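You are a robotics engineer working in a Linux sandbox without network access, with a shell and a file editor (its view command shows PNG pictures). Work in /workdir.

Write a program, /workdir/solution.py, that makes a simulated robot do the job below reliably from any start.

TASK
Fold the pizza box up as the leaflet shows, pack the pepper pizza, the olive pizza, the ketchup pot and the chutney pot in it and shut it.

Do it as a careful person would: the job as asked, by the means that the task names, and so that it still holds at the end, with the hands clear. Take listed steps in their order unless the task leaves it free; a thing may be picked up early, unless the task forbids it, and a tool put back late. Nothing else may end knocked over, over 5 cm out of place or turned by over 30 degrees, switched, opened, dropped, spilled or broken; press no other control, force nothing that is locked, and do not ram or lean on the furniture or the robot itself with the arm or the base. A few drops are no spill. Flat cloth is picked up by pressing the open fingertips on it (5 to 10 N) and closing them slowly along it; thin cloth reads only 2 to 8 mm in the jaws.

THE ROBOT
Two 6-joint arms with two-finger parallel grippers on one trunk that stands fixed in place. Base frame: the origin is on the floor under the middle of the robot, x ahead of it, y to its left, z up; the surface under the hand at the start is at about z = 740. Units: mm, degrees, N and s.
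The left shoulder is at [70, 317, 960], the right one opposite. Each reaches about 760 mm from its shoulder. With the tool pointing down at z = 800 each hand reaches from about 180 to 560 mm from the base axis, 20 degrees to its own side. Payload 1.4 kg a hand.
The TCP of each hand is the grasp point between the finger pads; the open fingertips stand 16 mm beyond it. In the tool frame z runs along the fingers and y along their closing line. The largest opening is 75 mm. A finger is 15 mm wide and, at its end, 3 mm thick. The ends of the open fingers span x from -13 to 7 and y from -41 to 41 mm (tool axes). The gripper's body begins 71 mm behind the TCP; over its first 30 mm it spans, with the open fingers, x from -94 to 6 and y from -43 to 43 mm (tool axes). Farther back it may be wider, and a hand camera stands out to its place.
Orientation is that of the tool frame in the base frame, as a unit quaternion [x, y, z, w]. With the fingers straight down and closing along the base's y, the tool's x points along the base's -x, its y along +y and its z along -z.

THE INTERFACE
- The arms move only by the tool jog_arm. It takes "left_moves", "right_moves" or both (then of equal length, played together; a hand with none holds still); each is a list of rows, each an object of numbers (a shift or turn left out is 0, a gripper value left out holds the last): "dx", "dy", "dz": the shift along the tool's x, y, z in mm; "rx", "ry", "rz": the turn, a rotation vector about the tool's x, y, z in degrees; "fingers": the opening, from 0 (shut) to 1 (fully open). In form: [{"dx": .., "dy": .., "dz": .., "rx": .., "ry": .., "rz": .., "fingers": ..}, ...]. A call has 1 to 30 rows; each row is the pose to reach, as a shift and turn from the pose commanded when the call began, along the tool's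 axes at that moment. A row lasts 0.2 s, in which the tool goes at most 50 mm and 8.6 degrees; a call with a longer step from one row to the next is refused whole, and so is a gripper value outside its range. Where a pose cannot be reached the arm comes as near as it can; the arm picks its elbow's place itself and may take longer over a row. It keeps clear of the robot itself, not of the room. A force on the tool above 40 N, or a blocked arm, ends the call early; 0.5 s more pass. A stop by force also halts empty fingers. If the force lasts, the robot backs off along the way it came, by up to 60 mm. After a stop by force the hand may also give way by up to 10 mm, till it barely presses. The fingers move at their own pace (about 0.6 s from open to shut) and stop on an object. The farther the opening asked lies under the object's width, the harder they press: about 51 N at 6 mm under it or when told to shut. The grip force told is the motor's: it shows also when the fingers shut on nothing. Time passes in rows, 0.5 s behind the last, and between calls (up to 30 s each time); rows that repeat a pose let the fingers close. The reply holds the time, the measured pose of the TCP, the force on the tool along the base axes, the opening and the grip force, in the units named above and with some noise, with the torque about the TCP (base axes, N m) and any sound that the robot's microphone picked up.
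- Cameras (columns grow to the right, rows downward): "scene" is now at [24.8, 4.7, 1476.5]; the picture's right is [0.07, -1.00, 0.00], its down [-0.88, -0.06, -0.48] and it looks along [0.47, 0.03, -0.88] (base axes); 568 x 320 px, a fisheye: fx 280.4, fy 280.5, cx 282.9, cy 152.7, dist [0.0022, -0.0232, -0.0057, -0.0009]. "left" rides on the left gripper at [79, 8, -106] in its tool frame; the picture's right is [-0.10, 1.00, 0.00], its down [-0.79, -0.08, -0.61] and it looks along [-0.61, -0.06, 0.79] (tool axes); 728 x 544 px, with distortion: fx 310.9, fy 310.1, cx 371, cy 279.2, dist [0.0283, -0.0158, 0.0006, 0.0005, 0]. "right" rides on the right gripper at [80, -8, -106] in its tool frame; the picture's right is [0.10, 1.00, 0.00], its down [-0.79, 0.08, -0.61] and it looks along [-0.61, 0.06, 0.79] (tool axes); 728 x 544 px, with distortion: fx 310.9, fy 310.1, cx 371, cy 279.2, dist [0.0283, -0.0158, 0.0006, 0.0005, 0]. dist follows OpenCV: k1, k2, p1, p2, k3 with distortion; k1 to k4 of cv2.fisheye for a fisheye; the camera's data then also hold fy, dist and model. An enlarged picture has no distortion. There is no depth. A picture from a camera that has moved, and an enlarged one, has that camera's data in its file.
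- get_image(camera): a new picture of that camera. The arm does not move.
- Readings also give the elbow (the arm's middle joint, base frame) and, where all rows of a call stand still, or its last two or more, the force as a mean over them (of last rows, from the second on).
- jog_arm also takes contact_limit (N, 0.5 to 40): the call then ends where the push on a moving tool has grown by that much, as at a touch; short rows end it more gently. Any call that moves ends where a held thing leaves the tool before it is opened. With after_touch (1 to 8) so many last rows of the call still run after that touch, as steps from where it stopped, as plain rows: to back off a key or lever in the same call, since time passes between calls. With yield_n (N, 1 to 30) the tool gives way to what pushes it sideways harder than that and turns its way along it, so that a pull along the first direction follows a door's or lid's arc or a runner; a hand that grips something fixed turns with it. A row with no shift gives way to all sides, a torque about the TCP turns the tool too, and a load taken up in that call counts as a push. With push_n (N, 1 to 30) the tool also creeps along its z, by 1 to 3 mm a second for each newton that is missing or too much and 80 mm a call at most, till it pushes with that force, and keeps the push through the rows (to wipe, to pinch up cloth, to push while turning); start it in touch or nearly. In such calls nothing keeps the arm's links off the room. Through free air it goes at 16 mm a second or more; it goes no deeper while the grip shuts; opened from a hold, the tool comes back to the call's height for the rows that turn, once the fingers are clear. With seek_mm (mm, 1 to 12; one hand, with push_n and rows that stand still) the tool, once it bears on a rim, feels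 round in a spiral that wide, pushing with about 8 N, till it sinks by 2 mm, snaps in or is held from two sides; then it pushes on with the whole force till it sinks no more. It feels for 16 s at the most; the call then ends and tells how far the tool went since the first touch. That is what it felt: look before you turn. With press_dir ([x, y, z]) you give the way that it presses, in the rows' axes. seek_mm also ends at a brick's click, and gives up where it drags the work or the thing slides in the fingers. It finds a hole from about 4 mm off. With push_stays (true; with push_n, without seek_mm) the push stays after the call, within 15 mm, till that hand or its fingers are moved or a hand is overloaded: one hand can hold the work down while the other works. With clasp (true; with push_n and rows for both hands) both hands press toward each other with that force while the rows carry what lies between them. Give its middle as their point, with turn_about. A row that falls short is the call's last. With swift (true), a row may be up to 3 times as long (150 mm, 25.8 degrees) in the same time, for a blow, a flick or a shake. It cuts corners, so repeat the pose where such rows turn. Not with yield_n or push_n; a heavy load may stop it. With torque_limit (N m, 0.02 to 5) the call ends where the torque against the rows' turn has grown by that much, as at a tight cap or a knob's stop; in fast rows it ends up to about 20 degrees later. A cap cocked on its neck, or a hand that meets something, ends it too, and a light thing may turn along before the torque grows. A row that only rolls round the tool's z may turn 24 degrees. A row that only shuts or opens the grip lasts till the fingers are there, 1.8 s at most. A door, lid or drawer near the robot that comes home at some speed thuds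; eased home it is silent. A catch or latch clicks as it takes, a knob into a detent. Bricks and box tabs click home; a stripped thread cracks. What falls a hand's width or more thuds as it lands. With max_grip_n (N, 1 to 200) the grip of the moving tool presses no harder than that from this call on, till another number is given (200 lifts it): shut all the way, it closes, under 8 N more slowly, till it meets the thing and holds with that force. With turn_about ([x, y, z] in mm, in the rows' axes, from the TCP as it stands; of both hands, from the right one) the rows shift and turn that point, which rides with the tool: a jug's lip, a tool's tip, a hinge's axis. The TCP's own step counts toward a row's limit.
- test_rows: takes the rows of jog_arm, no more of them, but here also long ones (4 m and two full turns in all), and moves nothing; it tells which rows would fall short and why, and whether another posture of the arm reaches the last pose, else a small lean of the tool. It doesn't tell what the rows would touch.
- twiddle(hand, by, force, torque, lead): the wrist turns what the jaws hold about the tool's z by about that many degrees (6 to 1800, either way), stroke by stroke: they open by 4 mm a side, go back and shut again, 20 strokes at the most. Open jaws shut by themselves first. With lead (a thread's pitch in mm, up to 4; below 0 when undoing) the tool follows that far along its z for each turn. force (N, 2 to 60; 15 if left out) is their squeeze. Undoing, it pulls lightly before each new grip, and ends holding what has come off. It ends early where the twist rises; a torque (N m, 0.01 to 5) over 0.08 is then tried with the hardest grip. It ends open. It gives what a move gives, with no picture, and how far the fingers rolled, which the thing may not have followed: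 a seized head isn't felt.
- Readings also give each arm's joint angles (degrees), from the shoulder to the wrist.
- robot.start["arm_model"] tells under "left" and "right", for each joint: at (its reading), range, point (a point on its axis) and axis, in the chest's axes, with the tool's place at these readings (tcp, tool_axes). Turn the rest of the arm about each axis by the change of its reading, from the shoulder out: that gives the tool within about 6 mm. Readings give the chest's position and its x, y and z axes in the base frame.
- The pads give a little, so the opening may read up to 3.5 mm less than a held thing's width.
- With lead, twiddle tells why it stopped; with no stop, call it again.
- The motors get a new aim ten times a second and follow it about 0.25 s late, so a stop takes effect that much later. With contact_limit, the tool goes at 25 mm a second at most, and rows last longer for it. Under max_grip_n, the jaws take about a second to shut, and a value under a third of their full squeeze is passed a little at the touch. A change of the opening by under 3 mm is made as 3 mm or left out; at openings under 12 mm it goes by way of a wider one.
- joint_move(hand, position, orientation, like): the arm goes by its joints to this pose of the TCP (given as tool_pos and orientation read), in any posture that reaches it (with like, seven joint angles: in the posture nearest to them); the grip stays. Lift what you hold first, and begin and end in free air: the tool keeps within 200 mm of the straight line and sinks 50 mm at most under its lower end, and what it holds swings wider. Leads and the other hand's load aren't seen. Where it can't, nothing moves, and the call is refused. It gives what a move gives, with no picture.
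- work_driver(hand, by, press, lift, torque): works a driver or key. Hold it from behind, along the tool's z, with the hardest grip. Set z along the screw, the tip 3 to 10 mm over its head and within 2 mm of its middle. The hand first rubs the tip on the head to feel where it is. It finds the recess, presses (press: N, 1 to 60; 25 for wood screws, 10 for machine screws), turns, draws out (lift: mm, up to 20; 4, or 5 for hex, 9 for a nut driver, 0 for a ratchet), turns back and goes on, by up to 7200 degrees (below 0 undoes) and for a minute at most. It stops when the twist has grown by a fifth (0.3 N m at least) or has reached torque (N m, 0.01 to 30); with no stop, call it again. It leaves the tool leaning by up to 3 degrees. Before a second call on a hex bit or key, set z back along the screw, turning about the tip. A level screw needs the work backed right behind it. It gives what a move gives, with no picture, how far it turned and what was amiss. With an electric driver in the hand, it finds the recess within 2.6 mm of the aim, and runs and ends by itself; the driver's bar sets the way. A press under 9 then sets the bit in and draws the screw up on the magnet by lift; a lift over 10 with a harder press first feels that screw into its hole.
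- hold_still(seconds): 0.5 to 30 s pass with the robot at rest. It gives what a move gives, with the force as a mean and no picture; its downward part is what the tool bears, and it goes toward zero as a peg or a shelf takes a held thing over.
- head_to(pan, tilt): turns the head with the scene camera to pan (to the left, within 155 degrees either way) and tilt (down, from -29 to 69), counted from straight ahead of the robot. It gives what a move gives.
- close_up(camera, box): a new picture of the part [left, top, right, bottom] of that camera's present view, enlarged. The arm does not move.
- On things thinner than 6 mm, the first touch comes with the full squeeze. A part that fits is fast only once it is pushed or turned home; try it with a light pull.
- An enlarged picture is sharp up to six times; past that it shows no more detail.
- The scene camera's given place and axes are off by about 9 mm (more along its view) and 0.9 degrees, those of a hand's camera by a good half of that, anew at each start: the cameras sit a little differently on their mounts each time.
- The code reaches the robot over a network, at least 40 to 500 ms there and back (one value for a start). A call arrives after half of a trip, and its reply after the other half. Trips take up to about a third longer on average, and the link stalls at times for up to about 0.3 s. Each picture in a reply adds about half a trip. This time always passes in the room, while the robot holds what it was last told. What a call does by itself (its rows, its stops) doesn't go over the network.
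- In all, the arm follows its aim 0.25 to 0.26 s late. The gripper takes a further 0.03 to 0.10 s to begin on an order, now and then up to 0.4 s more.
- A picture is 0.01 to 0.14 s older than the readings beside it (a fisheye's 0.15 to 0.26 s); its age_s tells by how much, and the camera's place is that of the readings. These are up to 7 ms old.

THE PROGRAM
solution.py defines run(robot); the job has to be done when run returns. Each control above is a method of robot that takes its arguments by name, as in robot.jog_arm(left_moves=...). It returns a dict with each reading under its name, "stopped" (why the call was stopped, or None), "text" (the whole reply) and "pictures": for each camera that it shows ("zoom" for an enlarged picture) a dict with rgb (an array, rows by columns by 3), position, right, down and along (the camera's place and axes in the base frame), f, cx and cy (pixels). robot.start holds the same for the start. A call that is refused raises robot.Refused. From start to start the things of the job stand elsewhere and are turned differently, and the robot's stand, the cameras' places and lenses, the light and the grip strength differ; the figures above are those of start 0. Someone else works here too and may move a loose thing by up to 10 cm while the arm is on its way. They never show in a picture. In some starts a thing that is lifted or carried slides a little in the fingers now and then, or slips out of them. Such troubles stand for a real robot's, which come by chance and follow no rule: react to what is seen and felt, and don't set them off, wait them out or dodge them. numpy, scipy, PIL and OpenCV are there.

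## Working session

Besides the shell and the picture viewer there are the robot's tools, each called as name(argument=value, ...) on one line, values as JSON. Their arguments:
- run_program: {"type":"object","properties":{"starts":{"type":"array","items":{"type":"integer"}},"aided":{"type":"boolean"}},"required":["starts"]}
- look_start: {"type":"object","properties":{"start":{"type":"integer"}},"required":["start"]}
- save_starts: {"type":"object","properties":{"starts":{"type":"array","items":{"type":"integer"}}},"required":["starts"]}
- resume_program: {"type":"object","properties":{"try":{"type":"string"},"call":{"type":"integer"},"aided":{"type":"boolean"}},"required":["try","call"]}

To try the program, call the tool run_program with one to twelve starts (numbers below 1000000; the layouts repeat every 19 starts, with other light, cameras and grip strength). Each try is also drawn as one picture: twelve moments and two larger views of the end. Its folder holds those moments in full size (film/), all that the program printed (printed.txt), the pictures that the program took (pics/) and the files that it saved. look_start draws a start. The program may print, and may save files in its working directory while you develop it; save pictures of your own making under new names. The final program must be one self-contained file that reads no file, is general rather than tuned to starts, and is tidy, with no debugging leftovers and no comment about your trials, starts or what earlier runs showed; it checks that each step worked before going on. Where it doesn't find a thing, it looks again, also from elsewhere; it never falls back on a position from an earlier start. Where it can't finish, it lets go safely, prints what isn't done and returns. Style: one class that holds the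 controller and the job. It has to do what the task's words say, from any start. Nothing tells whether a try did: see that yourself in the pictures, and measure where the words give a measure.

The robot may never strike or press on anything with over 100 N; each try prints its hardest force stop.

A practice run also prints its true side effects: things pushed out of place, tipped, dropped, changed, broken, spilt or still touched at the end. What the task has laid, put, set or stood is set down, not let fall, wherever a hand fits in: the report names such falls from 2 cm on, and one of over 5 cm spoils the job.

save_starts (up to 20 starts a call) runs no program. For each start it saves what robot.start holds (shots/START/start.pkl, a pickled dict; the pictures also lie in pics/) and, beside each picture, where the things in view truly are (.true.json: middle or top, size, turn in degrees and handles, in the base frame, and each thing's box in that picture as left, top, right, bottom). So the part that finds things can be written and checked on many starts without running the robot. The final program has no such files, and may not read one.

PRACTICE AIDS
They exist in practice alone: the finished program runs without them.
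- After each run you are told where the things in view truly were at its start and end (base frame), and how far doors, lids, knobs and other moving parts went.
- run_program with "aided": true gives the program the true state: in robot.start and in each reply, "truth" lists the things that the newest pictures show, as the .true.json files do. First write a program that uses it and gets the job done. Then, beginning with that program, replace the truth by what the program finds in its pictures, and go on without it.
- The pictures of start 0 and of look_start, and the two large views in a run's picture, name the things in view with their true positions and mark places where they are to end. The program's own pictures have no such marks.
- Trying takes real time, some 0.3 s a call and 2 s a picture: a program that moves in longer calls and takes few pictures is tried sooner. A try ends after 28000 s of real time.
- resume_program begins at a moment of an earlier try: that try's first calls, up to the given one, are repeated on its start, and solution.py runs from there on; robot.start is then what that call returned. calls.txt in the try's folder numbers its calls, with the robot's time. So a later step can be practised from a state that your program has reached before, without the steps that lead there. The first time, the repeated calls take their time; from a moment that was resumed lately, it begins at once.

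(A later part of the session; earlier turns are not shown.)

```bash
cd /workdir; ls; wc -l src/*; cat mk.sh; cat dev/a1.py; cat dev/base1.py
```

```text
__pycache__
dev
mk.sh
pics
runs
shots
solution.py
src
src_ctx8
src_ctx9
start0
tmp
   164 src/a_head.py
   327 src/b_arm.py
    98 src/c1_pictures.py
   145 src/c2_survey.py
   143 src/c3_calibrate.py
    72 src/c4_box.py
    88 src/d_plan.py
   153 src/e_fold.py
    96 src/f_straddle.py
    91 src/g_slide.py
   184 src/h_pack.py
   162 src/i_shut.py
   232 src/j_job.py
    43 src/x_dev.py
  1998 total
#!/bin/bash
# mk.sh experiment.py [state.pkl] : builds a development solution.py
cd /workdir; cat src/[a-w]*.py src/x_dev.py dev/base1.py > solution.py
if [ -n "$2" ]; then python -c "
import base64,zlib,sys; print('BLOB=%r'%base64.b64encode(zlib.compress(open('$2','rb').read())).decode())" >> solution.py; else echo "BLOB=None" >> solution.py; fi
cat $1 >> solution.py; python -m py_compile solution.py
def run(robot):
    s=E(robot)
    try:
        if BLOB: s.restore(BLOB)
        else: s.get_ready(); s.save('ready')
        if s.angles['back wall']<30: s.fold(); s.fill()
        s.close(); s.undone=None
    except Trouble as e: print('NOT DONE',s.undone,e)
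    s.log('END',s.undone,s.final())
class E(Dev):
    """aided: truth stands in for the box fit; everything is recorded for offline tuning"""
    USE=0; zero=None
    def fake(s): return type(s.robot).__name__=='Fake'
    def note(s,tag,*a):
        def f(x):
            if isinstance(x,dict): return x['hand'][0]+str({k:(np.round(v,1).tolist() if k=='spot' else v) for k,v in x.items() if k in('flip','lean','x','most','askew','back','spot','side')})
            return np.round(x,2) if x is not None else ''
        s.log(tag,s.undone,*map(f,a),'box',s.box,'cpu',round(time.process_time()))
    def checkpoint(s,what): s.log('LOOKED',what,s.final()); s.save(str(s.calls)+'_'+what.replace(' ','_'))
    def mapped(s,n):
        t=s.T[n]; p=s.absolute(s.relative(vec(*t['centre'][:2],t['yaw']),s.zero[0]),s.zero[1]); return p
    def calibrate(s):
        fits,tips=super().calibrate(); s.zero=(s.tbox(),s.box.copy())
        s.log('calibrated',s.box-s.tbox(),{c:(len(f),tips.get(c) is not None,round(abs(s.misfits(f,tips.get(c),s.offsets[c],s.mounts[c],s.box))[12:].max(),1)) for c,f in fits.items()})
    def view_of(s,camera,raw):
        v=super().view_of(camera,raw); v['call']=s.calls; return v
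    def record(s,kind,view,**k):
        if s.fake(): return
        s.recs=getattr(s,'recs',0)+1
        st={a:getattr(s,a) for a in('box','angles','doubts','things','obstacles','table','palette','opening','offsets','mounts','locked')}
        png=cv2.imencode('.png',view['rgb'])[1]
        pickle.dump(dict(kind=kind,undone=s.undone,view={a:b for a,b in view.items() if a!='rgb'},png=png,state=st,q={h:s.joints(h) for h in HANDS},fresh=s.fresh,
            tbox=s.mapped('pizza box'),tang=s.tang(),tthings={n:s.mapped(n) for n in list(PLACES)+['serving tray'] if n in s.T},**k),open(f'rec_{s.calls:04d}_{s.recs:03d}.pkl','wb'))
    def peek(s,h):
        if not s.fake(): s.record('peek',s.picture(h))
    def fit_box(s,view,doubts,doubt=8.):
        if s.fake(): return np.r_[s.box[:3],0],dict(s.angles),0
        s.record('box',view,doubt=doubt)
        p=s.mapped('pizza box'); p[2]=s.box[2]+(p[2]-s.box[2]+180)%360-180
        A={**s.angles,**{n:a for n,a in s.tang().items() if n in s.fresh}}
        if not s.USE: return np.r_[p,0],A,0
        q,B,sc=super().fit_box(view,doubts,doubt); bad={n:(round(A[n]),round(B[n])) for n in A if n in s.fresh and doubts[n]>3 and abs(A[n]-B[n])>9}
        miss=bad or (abs(q[:3]-p)>[10,10,4]).any(); s.log('MISS' if miss else 'fit',view['camera'],q-np.r_[p,0],{n:round(B[n]-A[n]) for n in A if doubts[n]>3},bad,round(sc))
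        return (np.r_[p,0],A,sc) if miss and s.USE==1 else (q,B,sc)
    def sight(s,h,n):
        if s.fake(): return s.things[n]
        pic=s.picture; got=[]
        s.picture=lambda *a:got.append(pic(*a)) or got[-1]
        try: p=super().sight(h,n)
        finally: del s.picture
        s.record('sight',got[0],name=n); k='serving tray' if n=='tray' else n
        e=p-s.things[n]; s.log('sight',n,e)
        return p if s.USE==2 or (abs(e)<[10,10,6]).all() else s.things[n]
    def look_at_things(s):
        if s.fake() and len(s.things)>1: return
        super().look_at_things()
        if s.fake(): return
        s.log('things',*[f"{n[:4]}{(p-s.mapped(k)+[0,0,90])%[1e9,1e9,180]-[0,0,90] if 0 else np.r_[(p-s.mapped(k))[:2],((p-s.mapped(k))[2]+90)%180-90]}" for n,p in s.things.items() for k in ['serving tray' if n=='tray' else n] if k in s.T and k in s.seen])
        if s.USE<2:
            for n in PLACES:
                if n in s.T and abs(s.mapped(n)-s.things[n])[:2].max()>12: s.log('MISS thing',n); s.things[n]=s.mapped(n)
```

```bash
cd /workdir; cat src/a_head.py src/b_arm.py
```

```text
"""Folds a pizza box from its flat blank, packs two pizzas and two pots into it and shuts it.

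Lengths are mm and angles degrees. The box frame has its origin on the table under the middle of the
base, x toward the box's right side, y toward its lid and z up.
"""
import itertools
import re

import cv2
import numpy as np
from scipy.ndimage import map_coordinates
from scipy.optimize import least_squares
from scipy.spatial.transform import Rotation

HANDS = ('left', 'right')
OTHER = {'left': 'right', 'right': 'left'}
TABLE = 740.0
X, Y, Z = np.eye(3)

# The arms: six joints each, the left one mirrored.
MIRROR = {'left': -1, 'right': 1}
JOINT_MIN = np.array([-148.0, -88, 24, -88, 2, -118])
JOINT_MAX = np.array([173.0, 118, 175, 88, 178, 118])
STIFFNESS = np.array([300.0, 380, 300, 13, 14, 11])  # N m / rad
UPPER_ARM, FOREARM, WRIST, ELBOW_BEND = 264.0, 252.3, 73.8, 13.77
WRIST_TO_TCP = np.array([44.0, 0, 166.5])
OPEN, TIP = 75.0, 16.0
PARKED = np.array([-75.0, 0, 95, 85, 90, 0])
PLATFORM = np.array([[-120.0, -395, 797], [167, 395, 885]])
# Balls that fill a finger (x, y beyond its pad, z, radius) and the rest of the hand (x, y, z, radius).
FINGER_BALLS = np.array([[0, 3, 0, 4], [-18, 3, 0, 4], [-2, 7, -19, 8], [-36, 7, -19, 8], [-8, 14, -44, 14],
                         [-40, 14, -44, 14], [-72, 14, -44, 14], [-15, 16, -66, 20], [-72, 16, -66, 20.0]])
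HAND_BALLS = np.array([[-44, 0, -88, 45], [-44, 0, -125, 38], [-44, 0, -166, 42], [82, 0, -115, 26],
                       [42, 0, -125, 16], [5, 0, -130, 16.0]])
LINK_RADII = np.array([36.0, 40, 42, 38, 38, 40, 48, 52, 45, 45])


def mirrored(outline):
    return [(-x, y) for x, y in outline[::-1]]


def symmetric(half):
    return half + mirrored(half)


# The blank. Each panel: its parent, a point on its crease, the axis it folds about, its outline.
PANELS = {
    'base': (None, None, None, symmetric([(101.6, -96.6), (101.6, 96.6)])),
    'front wall': ('base', (0, -96.6), -X, symmetric([(102.4, -146.6), (102.4, -96.6)])),
    'wall top': ('front wall', (0, -146.6), -X, symmetric([(98, -153.3), (98, -146.6)])),
    'inner wall': ('wall top', (0, -153.3), -X, symmetric(
        [(37.6, -199.3), (40.7, -202.6), (71.2, -202.6), (73.7, -199.3), (94.9, -199.3), (97.7, -153.3)])),
    'back wall': ('base', (0, 96.6), X, symmetric([(101.5, 96.6), (101.5, 146.7)])),
    'lid': ('back wall', (0, 146.7), X, symmetric([(97.1, 146.7), (97.1, 329.5)])),
    'flap': ('lid', (0, 329.5), X, symmetric([(92, 329.5), (80.3, 371.4)])),
}
SIDES = {'right': 1, 'left': -1}
for _side, _sign in SIDES.items():
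    _flip = list if _sign > 0 else mirrored
    PANELS.update({
        f'{_side} side': ('base', (_sign * 101.6, 0), -_sign * Y, _flip(
            [(101.6, -93.1), (151.5, -93.1), (151.5, 93.1), (101.6, 93.1)])),
        f'{_side} front ear': (f'{_side} side', (0, -93.1), -X, _flip(
            [(104.8, -93.1), (104.8, -151.8), (138.3, -151.8), (148.8, -133), (148.8, -93.1)])),
        f'{_side} back ear': (f'{_side} side', (0, 93.1), X, _flip(
            [(105, 93.1), (149.2, 93.1), (149.2, 130), (139.3, 149.5), (105, 149.5)])),
        f'{_side} wing': ('lid', (_sign * 97.1, 0), -_sign * Y, _flip(
            [(97.1, 153), (104.8, 154.2), (112.9, 159.3), (122, 168.8), (131.2, 182), (139.3, 198.3),
             (139.3, 306), (97.1, 322.8)])),
    })
SLOT = [(37.2, -92), (74.5, -92), (74.5, -87), (37.2, -87)]
CARD = 3.0
# How far each kind of panel is overbent, and the angle at which it then has to rest.
BENDS = {'side': (150, 85), 'wall': (172, 85), 'flap': (116, 56), 'wing': (166, 94)}
# The steepest tilt of a hand that stands on the card.
TILT = 38.0
# What goes into the box, and where; the tray that it comes on.
PLACES = {'pepper pizza': (-24, 42), 'olive pizza': (-24, -30), 'ketchup pot': (59, 42), 'chutney pot': (59, -30)}
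SIZES = {'pizza': (114, 52, 22), 'pot': (46, 46, 32), 'tray': (150, 300, 14)}
FLOOR = 4.0
# What has to lie on the table.
BORNE = np.array([[-85, -96, 0], [85, -96, 0], [-85, 150, 0], [85, 150, 0], [-30, 330, 0], [30, 330, 0.0]])


def vec(*values):
    return np.array(values, float)


def unit(v):
    return v / (np.linalg.norm(v, axis=-1, keepdims=True) + 1e-12)


def turn(vector):
    """Rotation matrices of rotation vectors in degrees."""
    v = np.radians(np.asarray(vector, float))
    return Rotation.from_rotvec(v.reshape(-1, 3)).as_matrix().reshape(v.shape + (3,))


def turn_vector(matrix):
    return np.degrees(Rotation.from_matrix(matrix.reshape(-1, 3, 3)).as_rotvec()).reshape(matrix.shape[:-1])


def about(axis, angle):
    """Rotation matrices about the axis number 0, 1 or 2."""
    a = np.radians(angle)
    m = np.zeros(np.shape(a) + (3, 3))
    i, j = (axis + 1) % 3, (axis + 2) % 3
    m[..., axis, axis] = 1
    m[..., i, i] = m[..., j, j] = np.cos(a)
    m[..., j, i] = np.sin(a)
    m[..., i, j] = -m[..., j, i]
    return m


def apply(matrix, v):
    return (matrix @ np.asarray(v, float)[..., None])[..., 0]


def cos_sin(angle):
    return np.cos(np.radians(angle)), np.sin(np.radians(angle))


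def inside(outline, points):
    a = np.asarray(outline, float)
    b = np.roll(a, -1, 0)
    x, y = points[..., :1], points[..., 1:2]
    crossing = a[:, 0] + (y - a[:, 1]) * (b[:, 0] - a[:, 0]) / (b[:, 1] - a[:, 1] + 1e-12)
    return (((a[:, 1] > y) != (b[:, 1] > y)) & (x < crossing)).sum(-1) % 2 == 1


def box_distance(points, low, high):
    """Signed distance from an upright box."""
    d = np.maximum(low - points, points - high)
    return np.linalg.norm(np.maximum(d, 0), axis=-1) + np.minimum(d.max(-1), 0)


class Trouble(Exception):
    """A step did not work out."""


class PizzaBoxJob:
    """The controller of both arms and the job."""

    def __init__(self, robot):
        self.robot = robot
        self.reading = robot.start
        self.aim = {hand: self.read_pose(hand) for hand in HANDS}
        self.heard = ''
        self.adrift = {hand: True for hand in HANDS}
        self.opening = {hand: OPEN for hand in HANDS}
        self.offsets = {camera: np.zeros(6) for camera in HANDS + ('scene',)}
        self.trim = {hand: np.zeros(6) for hand in HANDS}
        self.mounts = {camera: np.zeros(6) for camera in HANDS + ('scene',)}
        self.random = np.random.default_rng(0)
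        self.palette = {}
        self.overview = self.table = self.box = None
        self.angles = {name: 0.0 for name in PANELS if name != 'base'}
        self.doubts = {name: 0.0 for name in self.angles}
        self.locked, self.home, self.undone = False, None, 'find the blank'
        self.obstacles = {}
        self.things = {}
        self.rim = self.rim_points()
        self.outlines = [np.vstack([np.linspace(a, b, 1 + int(np.linalg.norm(a - b) / 40), endpoint=False) for a, b in zip(outline, np.roll(outline, -1, 0))])
                         for outline in (np.array(panel[3]) for panel in PANELS.values())]

    # ---------------------------------------------------------------- kinematics

    @staticmethod
    def chain(hand, q):
        """The TCP, the tool's axes, and the shoulder, elbow, wrist and roll joints at the joint angles q."""
        s = MIRROR[hand]
        frame = about(2, s * q[..., 0])
        joints = [vec(60, -300 * s, 960) + 20 * frame[..., 0]]
        pitches = np.cumsum(q[..., 1:4], -1) - [0, ELBOW_BEND, 0]
        for i, length in enumerate((UPPER_ARM, FOREARM, WRIST)):
            link = frame @ about(1, pitches[..., i])
            joints.append(joints[-1] + length * link[..., 2])
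        axes = link @ about(0, s * (q[..., 4] - 90)) @ about(2, s * q[..., 5])
        return joints[-1] + axes @ WRIST_TO_TCP, axes, joints

    @staticmethod
    def solve(hand, position, axes):
        """The joint angles for a pose of the TCP; out of reach, the arm is stretched toward it."""
        s = MIRROR[hand]
        w = position - axes @ WRIST_TO_TCP - vec(60, -300 * s, 960)
        swing = np.degrees(np.arctan2(w[..., 1], w[..., 0]))
        m = about(2, -swing) @ axes
        pitch = np.degrees(np.arctan2(m[..., 0, 2], m[..., 2, 2])) % 360
        yaw = np.degrees(np.arcsin(np.clip(-m[..., 1, 2], -1, 1)))
        n = about(0, -yaw) @ about(1, -pitch) @ m
        roll = np.degrees(np.arctan2(n[..., 1, 0], n[..., 0, 0]))
        c, sn = cos_sin(pitch)
        r, z = np.hypot(w[..., 0], w[..., 1]) - 20 - WRIST * sn, w[..., 2] - WRIST * c
        bend = np.arccos(np.clip((r * r + z * z - UPPER_ARM ** 2 - FOREARM ** 2) / (2 * UPPER_ARM * FOREARM), -1, 1))
        shoulder = np.degrees(np.arctan2(r, z) - np.arctan2(FOREARM * np.sin(bend), UPPER_ARM + FOREARM * np.cos(bend)))
        elbow = np.degrees(bend) + ELBOW_BEND
        return np.stack([s * swing, shoulder, elbow, pitch - shoulder - elbow, 90 + s * yaw, s * roll], -1)

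    def joint_margin(self, hand, q):
        q = q - self.offsets[hand]
        return np.minimum(q - JOINT_MIN, JOINT_MAX - q).min(-1)

    def read_pose(self, hand):
        return vec(*self.reading[hand + '_tool_pos']), Rotation.from_quat(self.reading[hand + '_orientation']).as_matrix()

    def joints(self, hand):
        """The true joint angles, by the readings and the calibration."""
        return self.solve(hand, *self.read_pose(hand)) + self.offsets[hand]

    def aimed_joints(self, hand):
        return self.solve(hand, *self.aim[hand]) + self.offsets[hand] - self.trim[hand]

    def pose(self, hand):
        return self.chain(hand, self.joints(hand))[:2]

    def force(self, hand):
        return vec(*self.reading[hand + '_contact_force'])

    def spring(self, hand, q, point, force):
        """How far the soft joints must be aimed past q for a point of the tool to push with this force."""
        position, axes, _ = self.chain(hand, q + np.vstack([np.zeros(6), 0.01 * np.eye(6)]))
        moved = position + axes @ point
        torque = (moved[1:] - moved[0]) @ force / np.radians(0.01) / 1000
        return np.clip(np.degrees(torque / STIFFNESS), -9.5, 9.5)

    # ---------------------------------------------------------------- motion

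    def call(self, control, **arguments):
        reply = getattr(self.robot, control)(**arguments)
        if 'left_tool_pos' in reply:
            self.reading = reply
        self.heard += str(reply.get('heard', ''))
        return reply

    def play(self, paths, **options):
        """Plays rows of true joint angles and opening (7 numbers each), for one hand or for both together.
        Gives why it ended early, or None, and the number of rows that are done."""
        count = max(len(path) for path in paths.values())
        for first in range(0, count, 30):
            moves, ends = {}, {}
            for hand, path in paths.items():
                rows = np.asarray(path)[np.minimum(np.arange(first, min(first + 30, count)), len(path) - 1)]
                position, axes, _ = self.chain(hand, rows[:, :6] - self.offsets[hand] + self.trim[hand])
                origin, frame = self.aim[hand]
                values = np.c_[(position - origin) @ frame, turn_vector(frame.T @ axes), np.clip(rows[:, 6] / OPEN, 0, 1)]
                moves[hand + '_moves'] = [dict(zip(('dx', 'dy', 'dz', 'rx', 'ry', 'rz', 'fingers'), row))
                                          for row in values.tolist()]
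                ends[hand] = (position[-1], axes[-1]), rows[-1, 6]
                self.adrift[hand] |= np.diff(np.r_[self.opening[hand], rows[:, 6]]).max() > 0.5
            reply = self.call('jog_arm', **moves, **options)
            short = [f'{key}: {reply[key]}' for key in reply if 'hand out of reach' in key]
            stopped = reply['stopped'] or ''.join(short)
            for hand, (aim, opening) in ends.items():
                self.aim[hand] = self.read_pose(hand) if stopped else aim
                self.opening[hand] = opening
                self.adrift[hand] |= bool(short)
            if stopped:
                row = re.search(r'row (\d+)', stopped)
                return stopped, first + (int(row[1]) if row else 0)
        return None, count

    def anchor(self, hand):
        """Makes sure of the commanded pose, from which the rows count: letting go of a thing shifts it."""
        if not self.adrift[hand]:
            return
        position, axes = self.read_pose(hand)
        try:
            self.call('joint_move', hand=hand, position=position.tolist(), like=self.reading[hand + '_joint angles'],
                      orientation=Rotation.from_matrix(axes).as_quat().tolist())
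            self.adrift[hand], self.aim[hand] = False, (position, axes)
        except self.robot.Refused:
            pass

    def rows_through(self, hand, waypoints, step=45.0, spin=8.0):
        """Rows from the present aim through the waypoints, straight in the joints between them."""
        rows = [np.r_[self.aimed_joints(hand), self.opening[hand]]]
        for waypoint in waypoints:
            for count in itertools.count(1):
                part = np.linspace(rows[-1], waypoint, count + 1)
                position, axes, _ = self.chain(hand, part[:, :6])
                turns = np.linalg.norm(turn_vector(axes[:-1].transpose(0, 2, 1) @ axes[1:]), axis=1)
                if np.linalg.norm(np.diff(position, axis=0), axis=1).max() <= step and turns.max() <= spin:
                    break
            rows += list(part[1:])
        return rows[1:]

    def waypoint(self, hand, place, axes, opening=None, finger=0, force=(0, 0, 0)):
        """Joint angles and opening that put a fingertip (-1, 1, or 0 for between them) at a place, pushing."""
        opening = self.opening[hand] if opening is None else opening
        point = vec(0, finger * opening / 2, TIP)
        q = self.solve(hand, place - axes @ point, axes)
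        return np.r_[q + self.spring(hand, q, point, vec(*force)), opening]

    def fingertip(self, hand, finger=0):
        position, axes = self.pose(hand)
        return position + axes @ vec(0, finger * self.reading[hand + '_grip_width'] / 2, TIP)

    def move(self, waypoints, step=12.0, rest=0, holding=False, **options):
        """Moves each hand through its waypoints; a stop by force is trouble. Tells whether a hold has lasted."""
        paths = {hand: self.rows_through(hand, points, step) for hand, points in waypoints.items()}
        paths = {hand: path + path[-1:] * rest for hand, path in paths.items()}
        for _ in range(3):
            stopped, done = self.play(paths, **options)
            if not stopped or holding and 'left the tool' in stopped:
                return not stopped
            if 'left the tool' not in stopped and 'out of reach' not in stopped:
                break
            paths = {hand: self.rows_through(hand, path[done:] or path[-1:]) for hand, path in paths.items()}
        raise Trouble(f'the arm was stopped: {stopped}')

    def bear_down(self, hand, row, finger, force):
        """Trims the aim till the fingertip presses down with this force."""
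        for _ in range(3):
            lacking = force - self.force(hand)[2]
            if abs(lacking) < 3.5:
                break
            self.trim[hand] = self.trim[hand] + self.spring(hand, row[:6], vec(0, finger * row[6] / 2, TIP), -np.clip(lacking, -10, 10) * Z)
            self.move({hand: [row]})

    def settle(self, hand, goal, step=20.0):
        """Goes to a waypoint in free air and trims the aim till the joints have got there."""
        self.anchor(hand)
        self.move({hand: [goal]}, step)
        for _ in range(6):
            lacking = goal[:6] - self.joints(hand)
            self.trace(hand, lacking, self.chain(hand, goal[:6])[0] - self.pose(hand)[0])
            if np.linalg.norm(self.chain(hand, goal[:6])[0] - self.pose(hand)[0]) < 1.5 and abs(lacking).max() < 1.2:
                break
            self.trim[hand] = np.clip(self.trim[hand] + 0.8 * lacking, -3, 3)
            self.move({hand: [goal]})

    # ---------------------------------------------------------------- keeping clear

    @staticmethod
    def hand_balls(opening):
        fingers = FINGER_BALLS + [0, opening / 2, 0, 0]
        return np.vstack([fingers, fingers * [1, -1, 1, 1], HAND_BALLS])

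    def arm_balls(self, hand, q, opening):
        """Middles and radii of balls that fill the hand and the arm."""
        position, axes, (shoulder, elbow, wrist, roll) = self.chain(hand, q)
        balls = self.hand_balls(opening)
        across = unit(np.cross(wrist - elbow, elbow - shoulder))
        knee = elbow + 58 * np.cross(across, wrist - elbow) / FOREARM + 14 * (wrist - elbow) / FOREARM
        links = [roll + 62 * np.cross(across, roll - wrist) / WRIST, (wrist + roll) / 2, wrist, 0.75 * wrist + 0.25 * knee,
                 (wrist + knee) / 2, 0.25 * wrist + 0.75 * knee, knee, elbow, (2 * elbow + shoulder) / 3, (elbow + 2 * shoulder) / 3]
        middles = position[..., None, :] + balls[:, :3] @ np.swapaxes(axes, -1, -2)
        return np.concatenate([middles, np.stack(links, -2)], -2), np.r_[balls[:, 3], LINK_RADII]

    def room_distance(self, points):
        """Distance from the platform, the leaflet and whatever else stands on the table."""
        distance = box_distance(points, *PLATFORM)
        for origin, yaw, low, high, lean in self.obstacles.values():
            local = (points - origin) @ about(2, yaw)
            d = box_distance(local, low, high)
            if lean:
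                c, s = cos_sin(lean)
                d = np.maximum(d, local[..., 2] * s - (local[..., 1] - low[1]) * c)
            distance = np.minimum(distance, d)
        return distance

    def things_distance(self, points, skip=(), things=None):
        """Distance from the tray, the pizzas and the pots."""
        distance = np.full(points.shape[:-1], 1e3)
        for name, pose in (things or self.things).items():
            if name not in skip:
                size = vec(*SIZES[name.split()[-1]])
                origin, frame = self.box_frame(pose)
                local = (points - origin) @ frame
                if name.endswith('pot'):
                    local[..., 0], local[..., 1] = np.hypot(local[..., 0], local[..., 1]), 0
                distance = np.minimum(distance, box_distance(local, size * [-0.5, -0.5, 0], size * [0.5, 0.5, 1] + FLOOR * Z * (name != 'tray')))
        return distance

    def card_distance(self, points, angles, skip=()):
        """Distance of points in the box frame from the box's panels."""
        distance = np.full(points.shape[:-1], 1e3)
        for name, (axes, shift) in self.panel_frames(angles).items():
            if name not in skip:
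                outline = np.array(PANELS[name][3])
                low, high = np.r_[outline.min(0), 0], np.r_[outline.max(0), CARD]
                distance = np.minimum(distance, box_distance((points - shift) @ axes, low, high))
        return distance

    @staticmethod
    def gap(first, second):
        """The least distance between two sets of balls."""
        (a, ra), (b, rb) = first, second
        squares = (a * a).sum(-1)[..., :, None] + (b * b).sum(-1)[..., None, :] - 2 * a @ np.swapaxes(b, -1, -2)
        return (np.sqrt(np.maximum(squares, 0)) - ra[:, None] - rb).min((-1, -2))

    def clearance(self, hand, q, opening):
        """How far the arm stays from everything at these joint angles, beyond what the other arm needs."""
        middles, radii = self.arm_balls(hand, q, opening)
        other = self.arm_balls(OTHER[hand], self.joints(OTHER[hand]), self.opening[OTHER[hand]])
        distance = np.minimum(self.room_distance(middles), np.minimum(self.things_distance(middles), middles[..., 2] - TABLE) - 12)
        if self.box is None:
            distance = np.minimum(distance, middles[..., 2] - TABLE - 100)
        else:
            distance = np.minimum(distance, self.card_distance(self.in_box(middles), self.angles) - 12)
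        return np.minimum((distance - radii).min(-1), self.gap((middles, radii), other) - 25)

    def route(self, hand, goal, opening):
        """Waypoints through free air to the goal's joint angles."""
        ends = np.array([self.aimed_joints(hand), goal])
        width = max(opening, self.opening[hand])
        at_ends = self.clearance(hand, ends, width)
        places = self.chain(hand, ends)[0]
        even = np.linspace(0, 1, 10)[1:]
        shares = np.array([even ** 1.7, even, even, 1 - (1 - even) ** 1.7])[..., None]

        def shortfalls(vias):
            corners = np.concatenate([np.tile(ends[0], (len(vias), 1, 1)), vias, np.tile(goal, (len(vias), 1, 1))], 1)
            steps = np.diff(corners, axis=1)
            q = corners[:, :-1, None] + steps[:, :, None] * shares
            away = np.linalg.norm(self.chain(hand, q)[0][..., None, :] - places, axis=-1)
            wanted = np.minimum((at_ends - 3 + 0.2 * away).min(-1), 30)
            return np.maximum(wanted - self.clearance(hand, q, width), 0), np.linalg.norm(steps, axis=-1)

        best = ends[0] + (goal - ends[0]) * vec(0.2, 0.5, 0.8)[:, None]
        if shortfalls(best[None])[0].max() == 0:
            return [goal]
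        for number in range(24):
            noise = self.random.normal(size=(30, 3, 6)) + self.random.normal(size=(30, 1, 6))
            vias = best + noise * [8, 10, 12, 14, 10, 10] * self.random.uniform(0.1, 1.3, (30, 1, 1))
            vias[0], vias[1:8, :, 1] = best, vias[1:8, :, 1] - (15 if number == 0 else 0)
            vias = np.clip(vias, JOINT_MIN + self.offsets[hand] + 4, JOINT_MAX + self.offsets[hand] - 4)
            lacking, lengths = shortfalls(vias)
            worst = lacking.max((1, 2))
            chosen = np.argmin(30 * worst + (lacking.mean(2) * lengths).sum(1) + lengths.sum(1))
            best = vias[chosen]
            if worst[chosen] < number / 4:
                break
        if worst[chosen] > 20:
            raise Trouble(f'no free way for the {hand} arm')
        return list(best) + [goal]

    def travel(self, hand, goal, rest=0):
        """Goes through free air to a waypoint."""
        self.trim[hand] = np.zeros(6)
        self.anchor(hand)
        self.move({hand: [np.r_[q, goal[6]] for q in self.route(hand, goal[:6], goal[6])]}, 45, rest)

    def park(self, *hands):
        for hand in hands:
            if abs(self.aimed_joints(hand) - PARKED).max() > 8:
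                self.travel(hand, np.r_[PARKED, OPEN])

    # ---------------------------------------------------------------- the box's shape

    def box_frame(self, box=None):
        """The origin and axes of a pose on the table: x, y, turn and, where a hand has seen it so, height."""
        box = self.box if box is None else box
        return np.concatenate([box[..., :2], TABLE + box[..., 3:].sum(-1, keepdims=True)], -1), about(2, box[..., 2])

    def in_box(self, points):
        origin, axes = self.box_frame()
        return (points - origin) @ axes

    def in_room(self, points):
        origin, axes = self.box_frame()
        return origin + np.asarray(points, float) @ axes.T

    @staticmethod
    def panel_frames(angles):
        """For each panel, the turn and shift that take it from the flat blank to its folded place."""
        shape = np.shape(angles['lid'])
        frames = {'base': (np.tile(np.eye(3), shape + (1, 1)), np.zeros(shape + (3,)))}
        for name, (parent, crease, axis, _) in PANELS.items():
            if parent:
                axes, shift = frames[parent]
                pivot, fold = vec(*crease, CARD / 2), about(abs(axis).argmax(), axis.sum() * angles[name])
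                frames[name] = axes @ fold, shift + apply(axes, pivot - fold @ pivot)
        return frames

    @staticmethod
    def rim_points(spacing=5.0):
        """Points along the cut edges of the flat blank: their panels, places and outward directions."""
        numbers, places, outward = [], [], []
        loops = [(name, panel[3], 1) for name, panel in PANELS.items()] + [('base', SLOT, -1), ('base', mirrored(SLOT), -1)]
        for name, outline, sign in loops:
            for a, b in zip(np.array(outline), np.roll(outline, -1, 0)):
                count = max(1, int(np.linalg.norm(b - a) / spacing))
                points = a + (b - a) * (np.arange(count)[:, None] + 0.5) / count
                normal = sign * unit(b - a)[::-1] * [1, -1]
                joined = np.any([inside(panel[3], points + 0.7 * normal) for other, panel in PANELS.items() if other != name], 0)
                for point in points[~joined]:
                    numbers.append(list(PANELS).index(name))
                    places.append(np.r_[point, CARD / 2])
                    outward.append(np.r_[normal, 0])
        return np.array(numbers), np.array(places), np.array(outward)
```

```bash
cd /workdir; cat src/c1_pictures.py src/c2_survey.py
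```

```text
    # ---------------------------------------------------------------- pictures

    def picture(self, camera, around=None):
        """A picture with the camera's calibrated place. The scene camera's can be enlarged around some points."""
        if around is None:
            raw = self.call('get_image', camera=camera)['pictures'][camera]
        else:
            pixels = self.project(self.placed(self.overview), around)[0]
            size = self.overview['rgb'].shape[1::-1]
            corners = np.clip([pixels.min(0) - 4, pixels.max(0) + 4], [[0, 0], [24, 24]], [np.subtract(size, 24), size])
            raw = self.call('close_up', camera=camera, box=corners.astype(int).ravel().tolist())['pictures']['zoom']
        return self.view_of(camera, raw)

    def view_of(self, camera, raw):
        view = {'camera': camera, 'rgb': raw['rgb'], 'f': vec(raw['f'], raw.get('fy', raw['f'])), 'c': vec(raw['cx'], raw['cy']),
                'given': (vec(*raw['position']), vec(raw['right'], raw['down'], raw['along']).T)}
        if camera in HANDS:
            lens = vec([raw['f'], 0, raw['cx']], [0, raw['fy'], raw['cy']], [0, 0, 1])
            position, axes = self.read_pose(camera)
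            view.update(rgb=cv2.undistort(raw['rgb'], lens, np.array(raw['dist'])), q=self.solve(camera, position, axes),
                        given=((view['given'][0] - position) @ axes, axes.T @ view['given'][1]))
        elif 'dist' in raw:
            view['fisheye'] = np.r_[raw['dist'][::-1], 1]
        return self.placed(view)

    def placed(self, view):
        position, axes = self.camera_pose(view, self.offsets[view['camera']], self.mounts[view['camera']])
        return dict(view, position=position, axes=axes)

    def camera_pose(self, view, offsets, mount):
        position, axes = view['given'][0] + mount[:3], turn(mount[3:]) @ view['given'][1]
        if view['camera'] == 'scene':
            return position, axes
        tcp, tool, _ = self.chain(view['camera'], view['q'] + offsets)
        return tcp + tool @ position, tool @ axes

    @staticmethod
    def project(view, points, slack=None):
        """Pixels and depths of points; the slack shifts and turns the camera."""
        position, axes = view['position'], view['axes']
        if slack is not None:
            position, axes = position + slack[..., None, :3], turn(slack[..., 3:]) @ axes
        local = (points - position) @ axes
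        depth = np.maximum(local[..., 2], 10)
        if 'fisheye' not in view:
            return local[..., :2] / depth[..., None] * view['f'] + view['c'], depth
        aside = np.hypot(local[..., 0], local[..., 1]) + 1e-9
        angle = np.arctan2(aside, local[..., 2])
        radius = angle * np.polyval(view['fisheye'], angle ** 2)
        return local[..., :2] * (radius / aside)[..., None] * view['f'] + view['c'], depth

    @staticmethod
    def sample(image, pixels, order=1, outside=0.0):
        return map_coordinates(image, [pixels[..., 1], pixels[..., 0]], order=order, cval=outside)

    @staticmethod
    def grid(middle, reach, scale, height=0.0):
        """Points on a level square over the table; columns run along x, rows along y."""
        steps = scale * np.arange(-int(reach / scale), int(reach / scale) + 1)
        x, y = np.meshgrid(middle[0] + steps, middle[1] + steps)
        return np.stack([x, y, np.full(x.shape, TABLE + height)], -1)

    def from_above(self, view, image, points):
        """An image of a view at the points of a grid."""
        pixels = np.clip(self.project(view, points)[0], -9, 9999).astype(np.float32)
        return cv2.remap(image.astype(np.float32), pixels, None, cv2.INTER_LINEAR)

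    @staticmethod
    def tints(view):
        """Blue against red, red against green, and the brightness, all as logarithms."""
        colour = np.log(cv2.GaussianBlur(view['rgb'].astype(np.float32), (0, 0), 0.8) + 6)
        return colour @ np.float32([[-1, 1, 1 / 3], [0, -1, 1 / 3], [1, 0, 1 / 3]])

    def colours(self, view):
        """Paleness (0 for the table's wood, 1 for card), and redness and brightness against the card's."""
        card, wood = self.palette[view['camera']]
        tints = self.tints(view) - card
        return 1 - tints[..., 0] / (wood - card)[0], tints[..., 1], tints[..., 2]

    def match(self, view, image, pattern, height, middle, reach, scale, turns):
        """The pose (x, y, turn) near a middle at which a level pattern fits an image best, and how well it does.
        The pattern is drawn at a millimetre a pixel."""
        for _ in range(2):
            half = int(np.hypot(*pattern.shape[:2]) / 2 / scale)
            points = self.grid(middle, (int(reach / scale) + half + 0.5) * scale, scale, height)
            above, soft = self.from_above(view, image, points), cv2.GaussianBlur(pattern, (0, 0), 0.4 * scale)
            fits = []
            for angle in turns:
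                warp = scale * about(2, -angle)[:2, :2]
                warp = np.c_[warp, (vec(*pattern.shape[1::-1]) - 1) / 2 - warp @ [half, half]]
                kernel = cv2.warpAffine(soft, warp, (2 * half + 1,) * 2, flags=cv2.INTER_LINEAR | cv2.WARP_INVERSE_MAP)
                _, score, _, (column, row) = cv2.minMaxLoc(cv2.matchTemplate(above, kernel, cv2.TM_CCORR))
                fits.append((score * scale ** 2 / abs(pattern).sum(), *points[row + half, column + half, :2], angle))
            score, *middle, angle = max(fits)
            turns = angle + np.linspace(-0.6, 0.6, 9) * (turns[1] - turns[0]) if len(turns) > 1 else turns
            reach, scale = 2 * scale, scale / 3
        return vec(*middle, angle), score

    # ---------------------------------------------------------------- finding things

    @staticmethod
    def edge_pattern(outlines, band):
        """Plus along the inside of some outlines, minus along the outside."""
        half = (abs(np.vstack(outlines)).max(0) + 3 * band).astype(int)
        shape = np.zeros(2 * half[::-1] + 1, np.float32)
        for outline in outlines:
            cv2.fillPoly(shape, [np.int32(np.round(outline + half))], 1)
        return shape - cv2.GaussianBlur(shape, (0, 0), band)

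    @staticmethod
    def thing_pattern(name):
        """A pizza's rim of sauce round its cheese, or a pot's coloured ring round its white label."""
        if name.endswith('pot'):
            radius = np.hypot(*np.meshgrid(np.arange(-26, 27), np.arange(-26, 27)))
            ring, label = (radius > 19) & (radius < 23), (radius > 11) & (radius < 17.5)
            return np.float32(np.dstack([ring / ring.sum(), label / label.sum()]))
        x, y = np.meshgrid(abs(np.arange(-66, 67)), abs(np.arange(-36, 37)))
        out = box_distance(np.dstack([x, y]), -vec(45, 14), vec(45, 14)) - 8
        bands = [(out > low) & (out < high) for low, high in ((-2.5, 1.5), (-9, -4), (3.5, 7), (-99, -6))]
        sauce, cheese, beyond, top = (band / band.sum() for band in bands)
        return np.float32(np.dstack([sauce - 0.75 * cheese - 0.25 * beyond, top]))

    def find_thing(self, view, name, middle, reach):
        """The pose of a pizza or a pot near a place, or None."""
        pale, red, bright = self.colours(view)
        pale, pattern = np.clip(pale, 0, 1), self.thing_pattern(name)
        if name.endswith('pot'):
            ring = np.clip((red - 0.35) / 0.4 if 'ketchup' in name else -red / 0.3, -1, 1)
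            image = np.dstack([ring, (2 * pale - 1) * (abs(red) < 0.3)])
            return self.match(view, image, pattern, 33, middle, reach, 2.1, [0])
        toppings = red < -0.08 if 'pepper' in name else (bright < cv2.blur(bright, (25, 25)) - 0.3) & (red < 0.25) & (pale > 0.4)
        top = 1.5 * np.minimum(cv2.blur(np.float32(toppings), (15, 15)) / 0.12, 1) - 2 * cv2.erode(pale, np.ones((7, 7)))
        return self.match(view, np.dstack([4 * np.clip(red, 0, 1), top]), pattern, 19, middle, reach, 2.1, np.arange(0, 180, 6.0))

    def card_image(self, view):
        """Plus a half where a view shows what is white or grey, minus a half on wood, and nothing where it is hidden."""
        pale = self.colours(view)[0]
        return (np.clip(pale, 0, 1) - 0.5) * (pale < 1.8) * ~self.hidden(view)

    def find_blank(self):
        """Finds the flat blank, and by it the tilt of the head's camera."""
        view = self.overview = self.picture('scene')
        if 'scene' not in self.palette:
            tints = self.from_above(view, self.tints(view), self.grid((600, 0), 380, 6)).reshape(-1, 3)
            tints = np.array_split(tints[np.argsort(tints[:, 0])], 10)
            self.palette['scene'] = np.median(tints[8], 0), np.median(tints[2], 0)
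        self.find_table(view)
        pattern = self.edge_pattern([np.array(panel[3]) - [0, 85] for panel in PANELS.values()], 14)
        pose, _ = self.match(view, self.card_image(view), pattern, CARD, (350, -100), 550, 9, np.arange(0, 360, 5.0))
        self.box = self.absolute(vec(0, -85, 0), pose)
        self.learn_palette(view)
        fit = self.measure_camera(self.picture('scene', self.in_room(self.rim[1] * 1.06)), vec(9, 9, 14, 1, 1, 1))
        if fit is None:
            raise Trouble('the flat blank is not to be seen')
        return fit

    def find_table(self, view):
        points = self.grid((500, 0), 1200, 6)
        pale, _, bright = self.colours(view)
        wooden = self.from_above(view, (abs(pale + 0.15) < 0.6) & (bright > -0.85), points) > 0.5
        wooden = cv2.morphologyEx(np.uint8(wooden), cv2.MORPH_OPEN, np.ones((3, 3)))
        points, bins = points[wooden > 0] + self.random.uniform(-3, 3, (wooden.sum(), 3)), np.arange(-2000, 2000, 6)

        def profile(yaw, axis):
            return np.histogram(points @ about(2, yaw)[:, axis], len(bins), (-2003, 1999))[0]

        yaw = max(np.arange(-180, 0, 0.5), key=lambda yaw: ((profile(yaw, 1)[3:] - profile(yaw, 1)[:-3]) ** 2.0).sum())
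        low, high = np.transpose([bins[counts > 0.25 * counts.max()][[0, -1]] for counts in (profile(yaw, 0), profile(yaw, 1))])
        self.table = np.r_[about(2, yaw)[:2, :2] @ (low + high) / 2, yaw], (high - low) / 2

    def find_tray(self, view, middle, reach):
        pale, _, bright = self.colours(view)
        grey = np.clip(pale, 0, 1) * np.clip((-0.2 - bright) / 0.2, 0, 1) * (pale < 2)
        image = (grey - 0.5) * ~self.hidden(view, list(self.things))
        pattern = self.edge_pattern([vec(75, 150) * [[1, 1], [-1, 1], [-1, -1], [1, -1]]], 8)
        return self.match(view, image, pattern, 10, middle, reach, min(9, 2 + reach / 30), np.arange(0, 180, 6.0))

    def survey(self):
        """Finds the table, the tray, the leaflet and the clutter round the flat blank."""
        view, self.things, self.obstacles = self.placed(self.overview), {}, {}
        self.find_table(view)
        self.things['tray'], score = self.find_tray(view, (550, 150), 550)
        self.scores = [score]
        image = self.card_image(view)
        image *= box_distance(self.in_box(self.on_table(view, self.pixels(view), 0))[..., :2], vec(-153, -204), vec(153, 373)) > 0
        foot = self.edge_pattern([vec([-210, 0], [210, 0], [210, 170], [-210, 170])], 10)
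        foot[len(foot) // 2 + 45:] = 0
        foot[len(foot) // 2 + 20:-30, 45:-45] += 0.03
        pose, score = self.match(view, image, foot, 0, (550, -100), 550, 9, self.table[0][2] + np.arange(-35, 36, 5.0))
        origin = self.box_frame(self.absolute(vec(0, 92, 0), pose))[0]
        self.obstacles['leaflet'] = origin, pose[2], vec(-215, -96.5, 0), vec(215, 96.5, 265), 36
        self.scores.append(score)
        points = self.grid((500, 0), 900, 6, 20)
        pale = self.from_above(view, self.colours(view)[0], points)
        gaudy = (abs(pale - 0.6) > 1.25) & (self.table_room(points) > 0) & (self.things_distance(points) > 20) & (points[..., 0] > 230)
        count, labels = cv2.connectedComponents(cv2.morphologyEx(np.uint8(gaudy), cv2.MORPH_OPEN, np.ones((7, 7))))
        for number in range(1, count):
            middle, size, yaw = cv2.minAreaRect(np.float32(points[labels == number][:, :2]))
            self.obstacles[number] = vec(*middle, TABLE), yaw, -vec(*size, 0) / 2, vec(*size, 120) / 2, 0

    def learn_palette(self, *views):
        """Takes a camera's colours of card and wood from both sides of the flat blank's outline."""
        _, places, outward = self.rim
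        points = self.in_room(places + vec(-14, 14)[:, None, None] * outward)
        colours = []
        for view in views:
            tints = np.where(self.hidden(view)[..., None], np.nan, self.tints(view))
            pixels = self.project(view, points[:, self.table_room(points[1]) > 15])[0]
            colours.append(np.dstack([self.sample(tints[..., i], pixels, 0, np.nan) for i in range(3)]))
        self.palette[view['camera']] = np.nanmedian(np.concatenate(colours, 1), 1)

    @staticmethod
    def pixels(view, every=1):
        rows, columns = view['rgb'].shape[:2]
        return np.dstack(np.meshgrid(np.arange(0, columns, every), np.arange(0, rows, every))) + (every - 1) / 2

    @staticmethod
    def rays(view, pixels):
        flat = (pixels - view['c']) / view['f']
        if 'fisheye' in view:
            angles, radius = np.linspace(0, 1.4, 100), np.linalg.norm(flat, axis=-1, keepdims=True) + 1e-9
            flat = flat / radius * np.tan(np.interp(radius, angles * np.polyval(view['fisheye'], angles ** 2), angles))
        return unit(np.concatenate([flat, np.ones_like(flat[..., :1])], -1)) @ view['axes'].T

    def on_table(self, view, pixels, height):
        """Where the rays through some pixels are at this height over the table."""
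        rays = self.rays(view, pixels)
        return view['position'] + rays * max(view['position'][2] - TABLE - height, 0) / np.maximum(-rays[..., 2:], 0.02)

    def hidden(self, view, skip=()):
        """The pixels that show an arm, the platform, the leaflet or one of the things."""
        pixels = self.pixels(view, 4)
        rays, hidden = self.rays(view, pixels), np.zeros(pixels.shape[:2], bool)
        for height in (4, 16, 28, 57, 85, 115, 145, 205, 260):
            points = self.on_table(view, pixels, height)
            hidden |= (self.room_distance(points) < 10) | (height < 40 and self.things_distance(points, skip) < 8)
        for hand in HANDS:
            if hand != view['camera']:
                for middle, radius in zip(*self.arm_balls(hand, self.joints(hand), self.opening[hand])):
                    toward = middle - view['position']
                    hidden |= rays @ toward > np.sqrt(max(toward @ toward - (radius + 12) ** 2, 0))
        return cv2.resize(np.uint8(hidden), view['rgb'].shape[1::-1], interpolation=cv2.INTER_NEAREST) > 0
```

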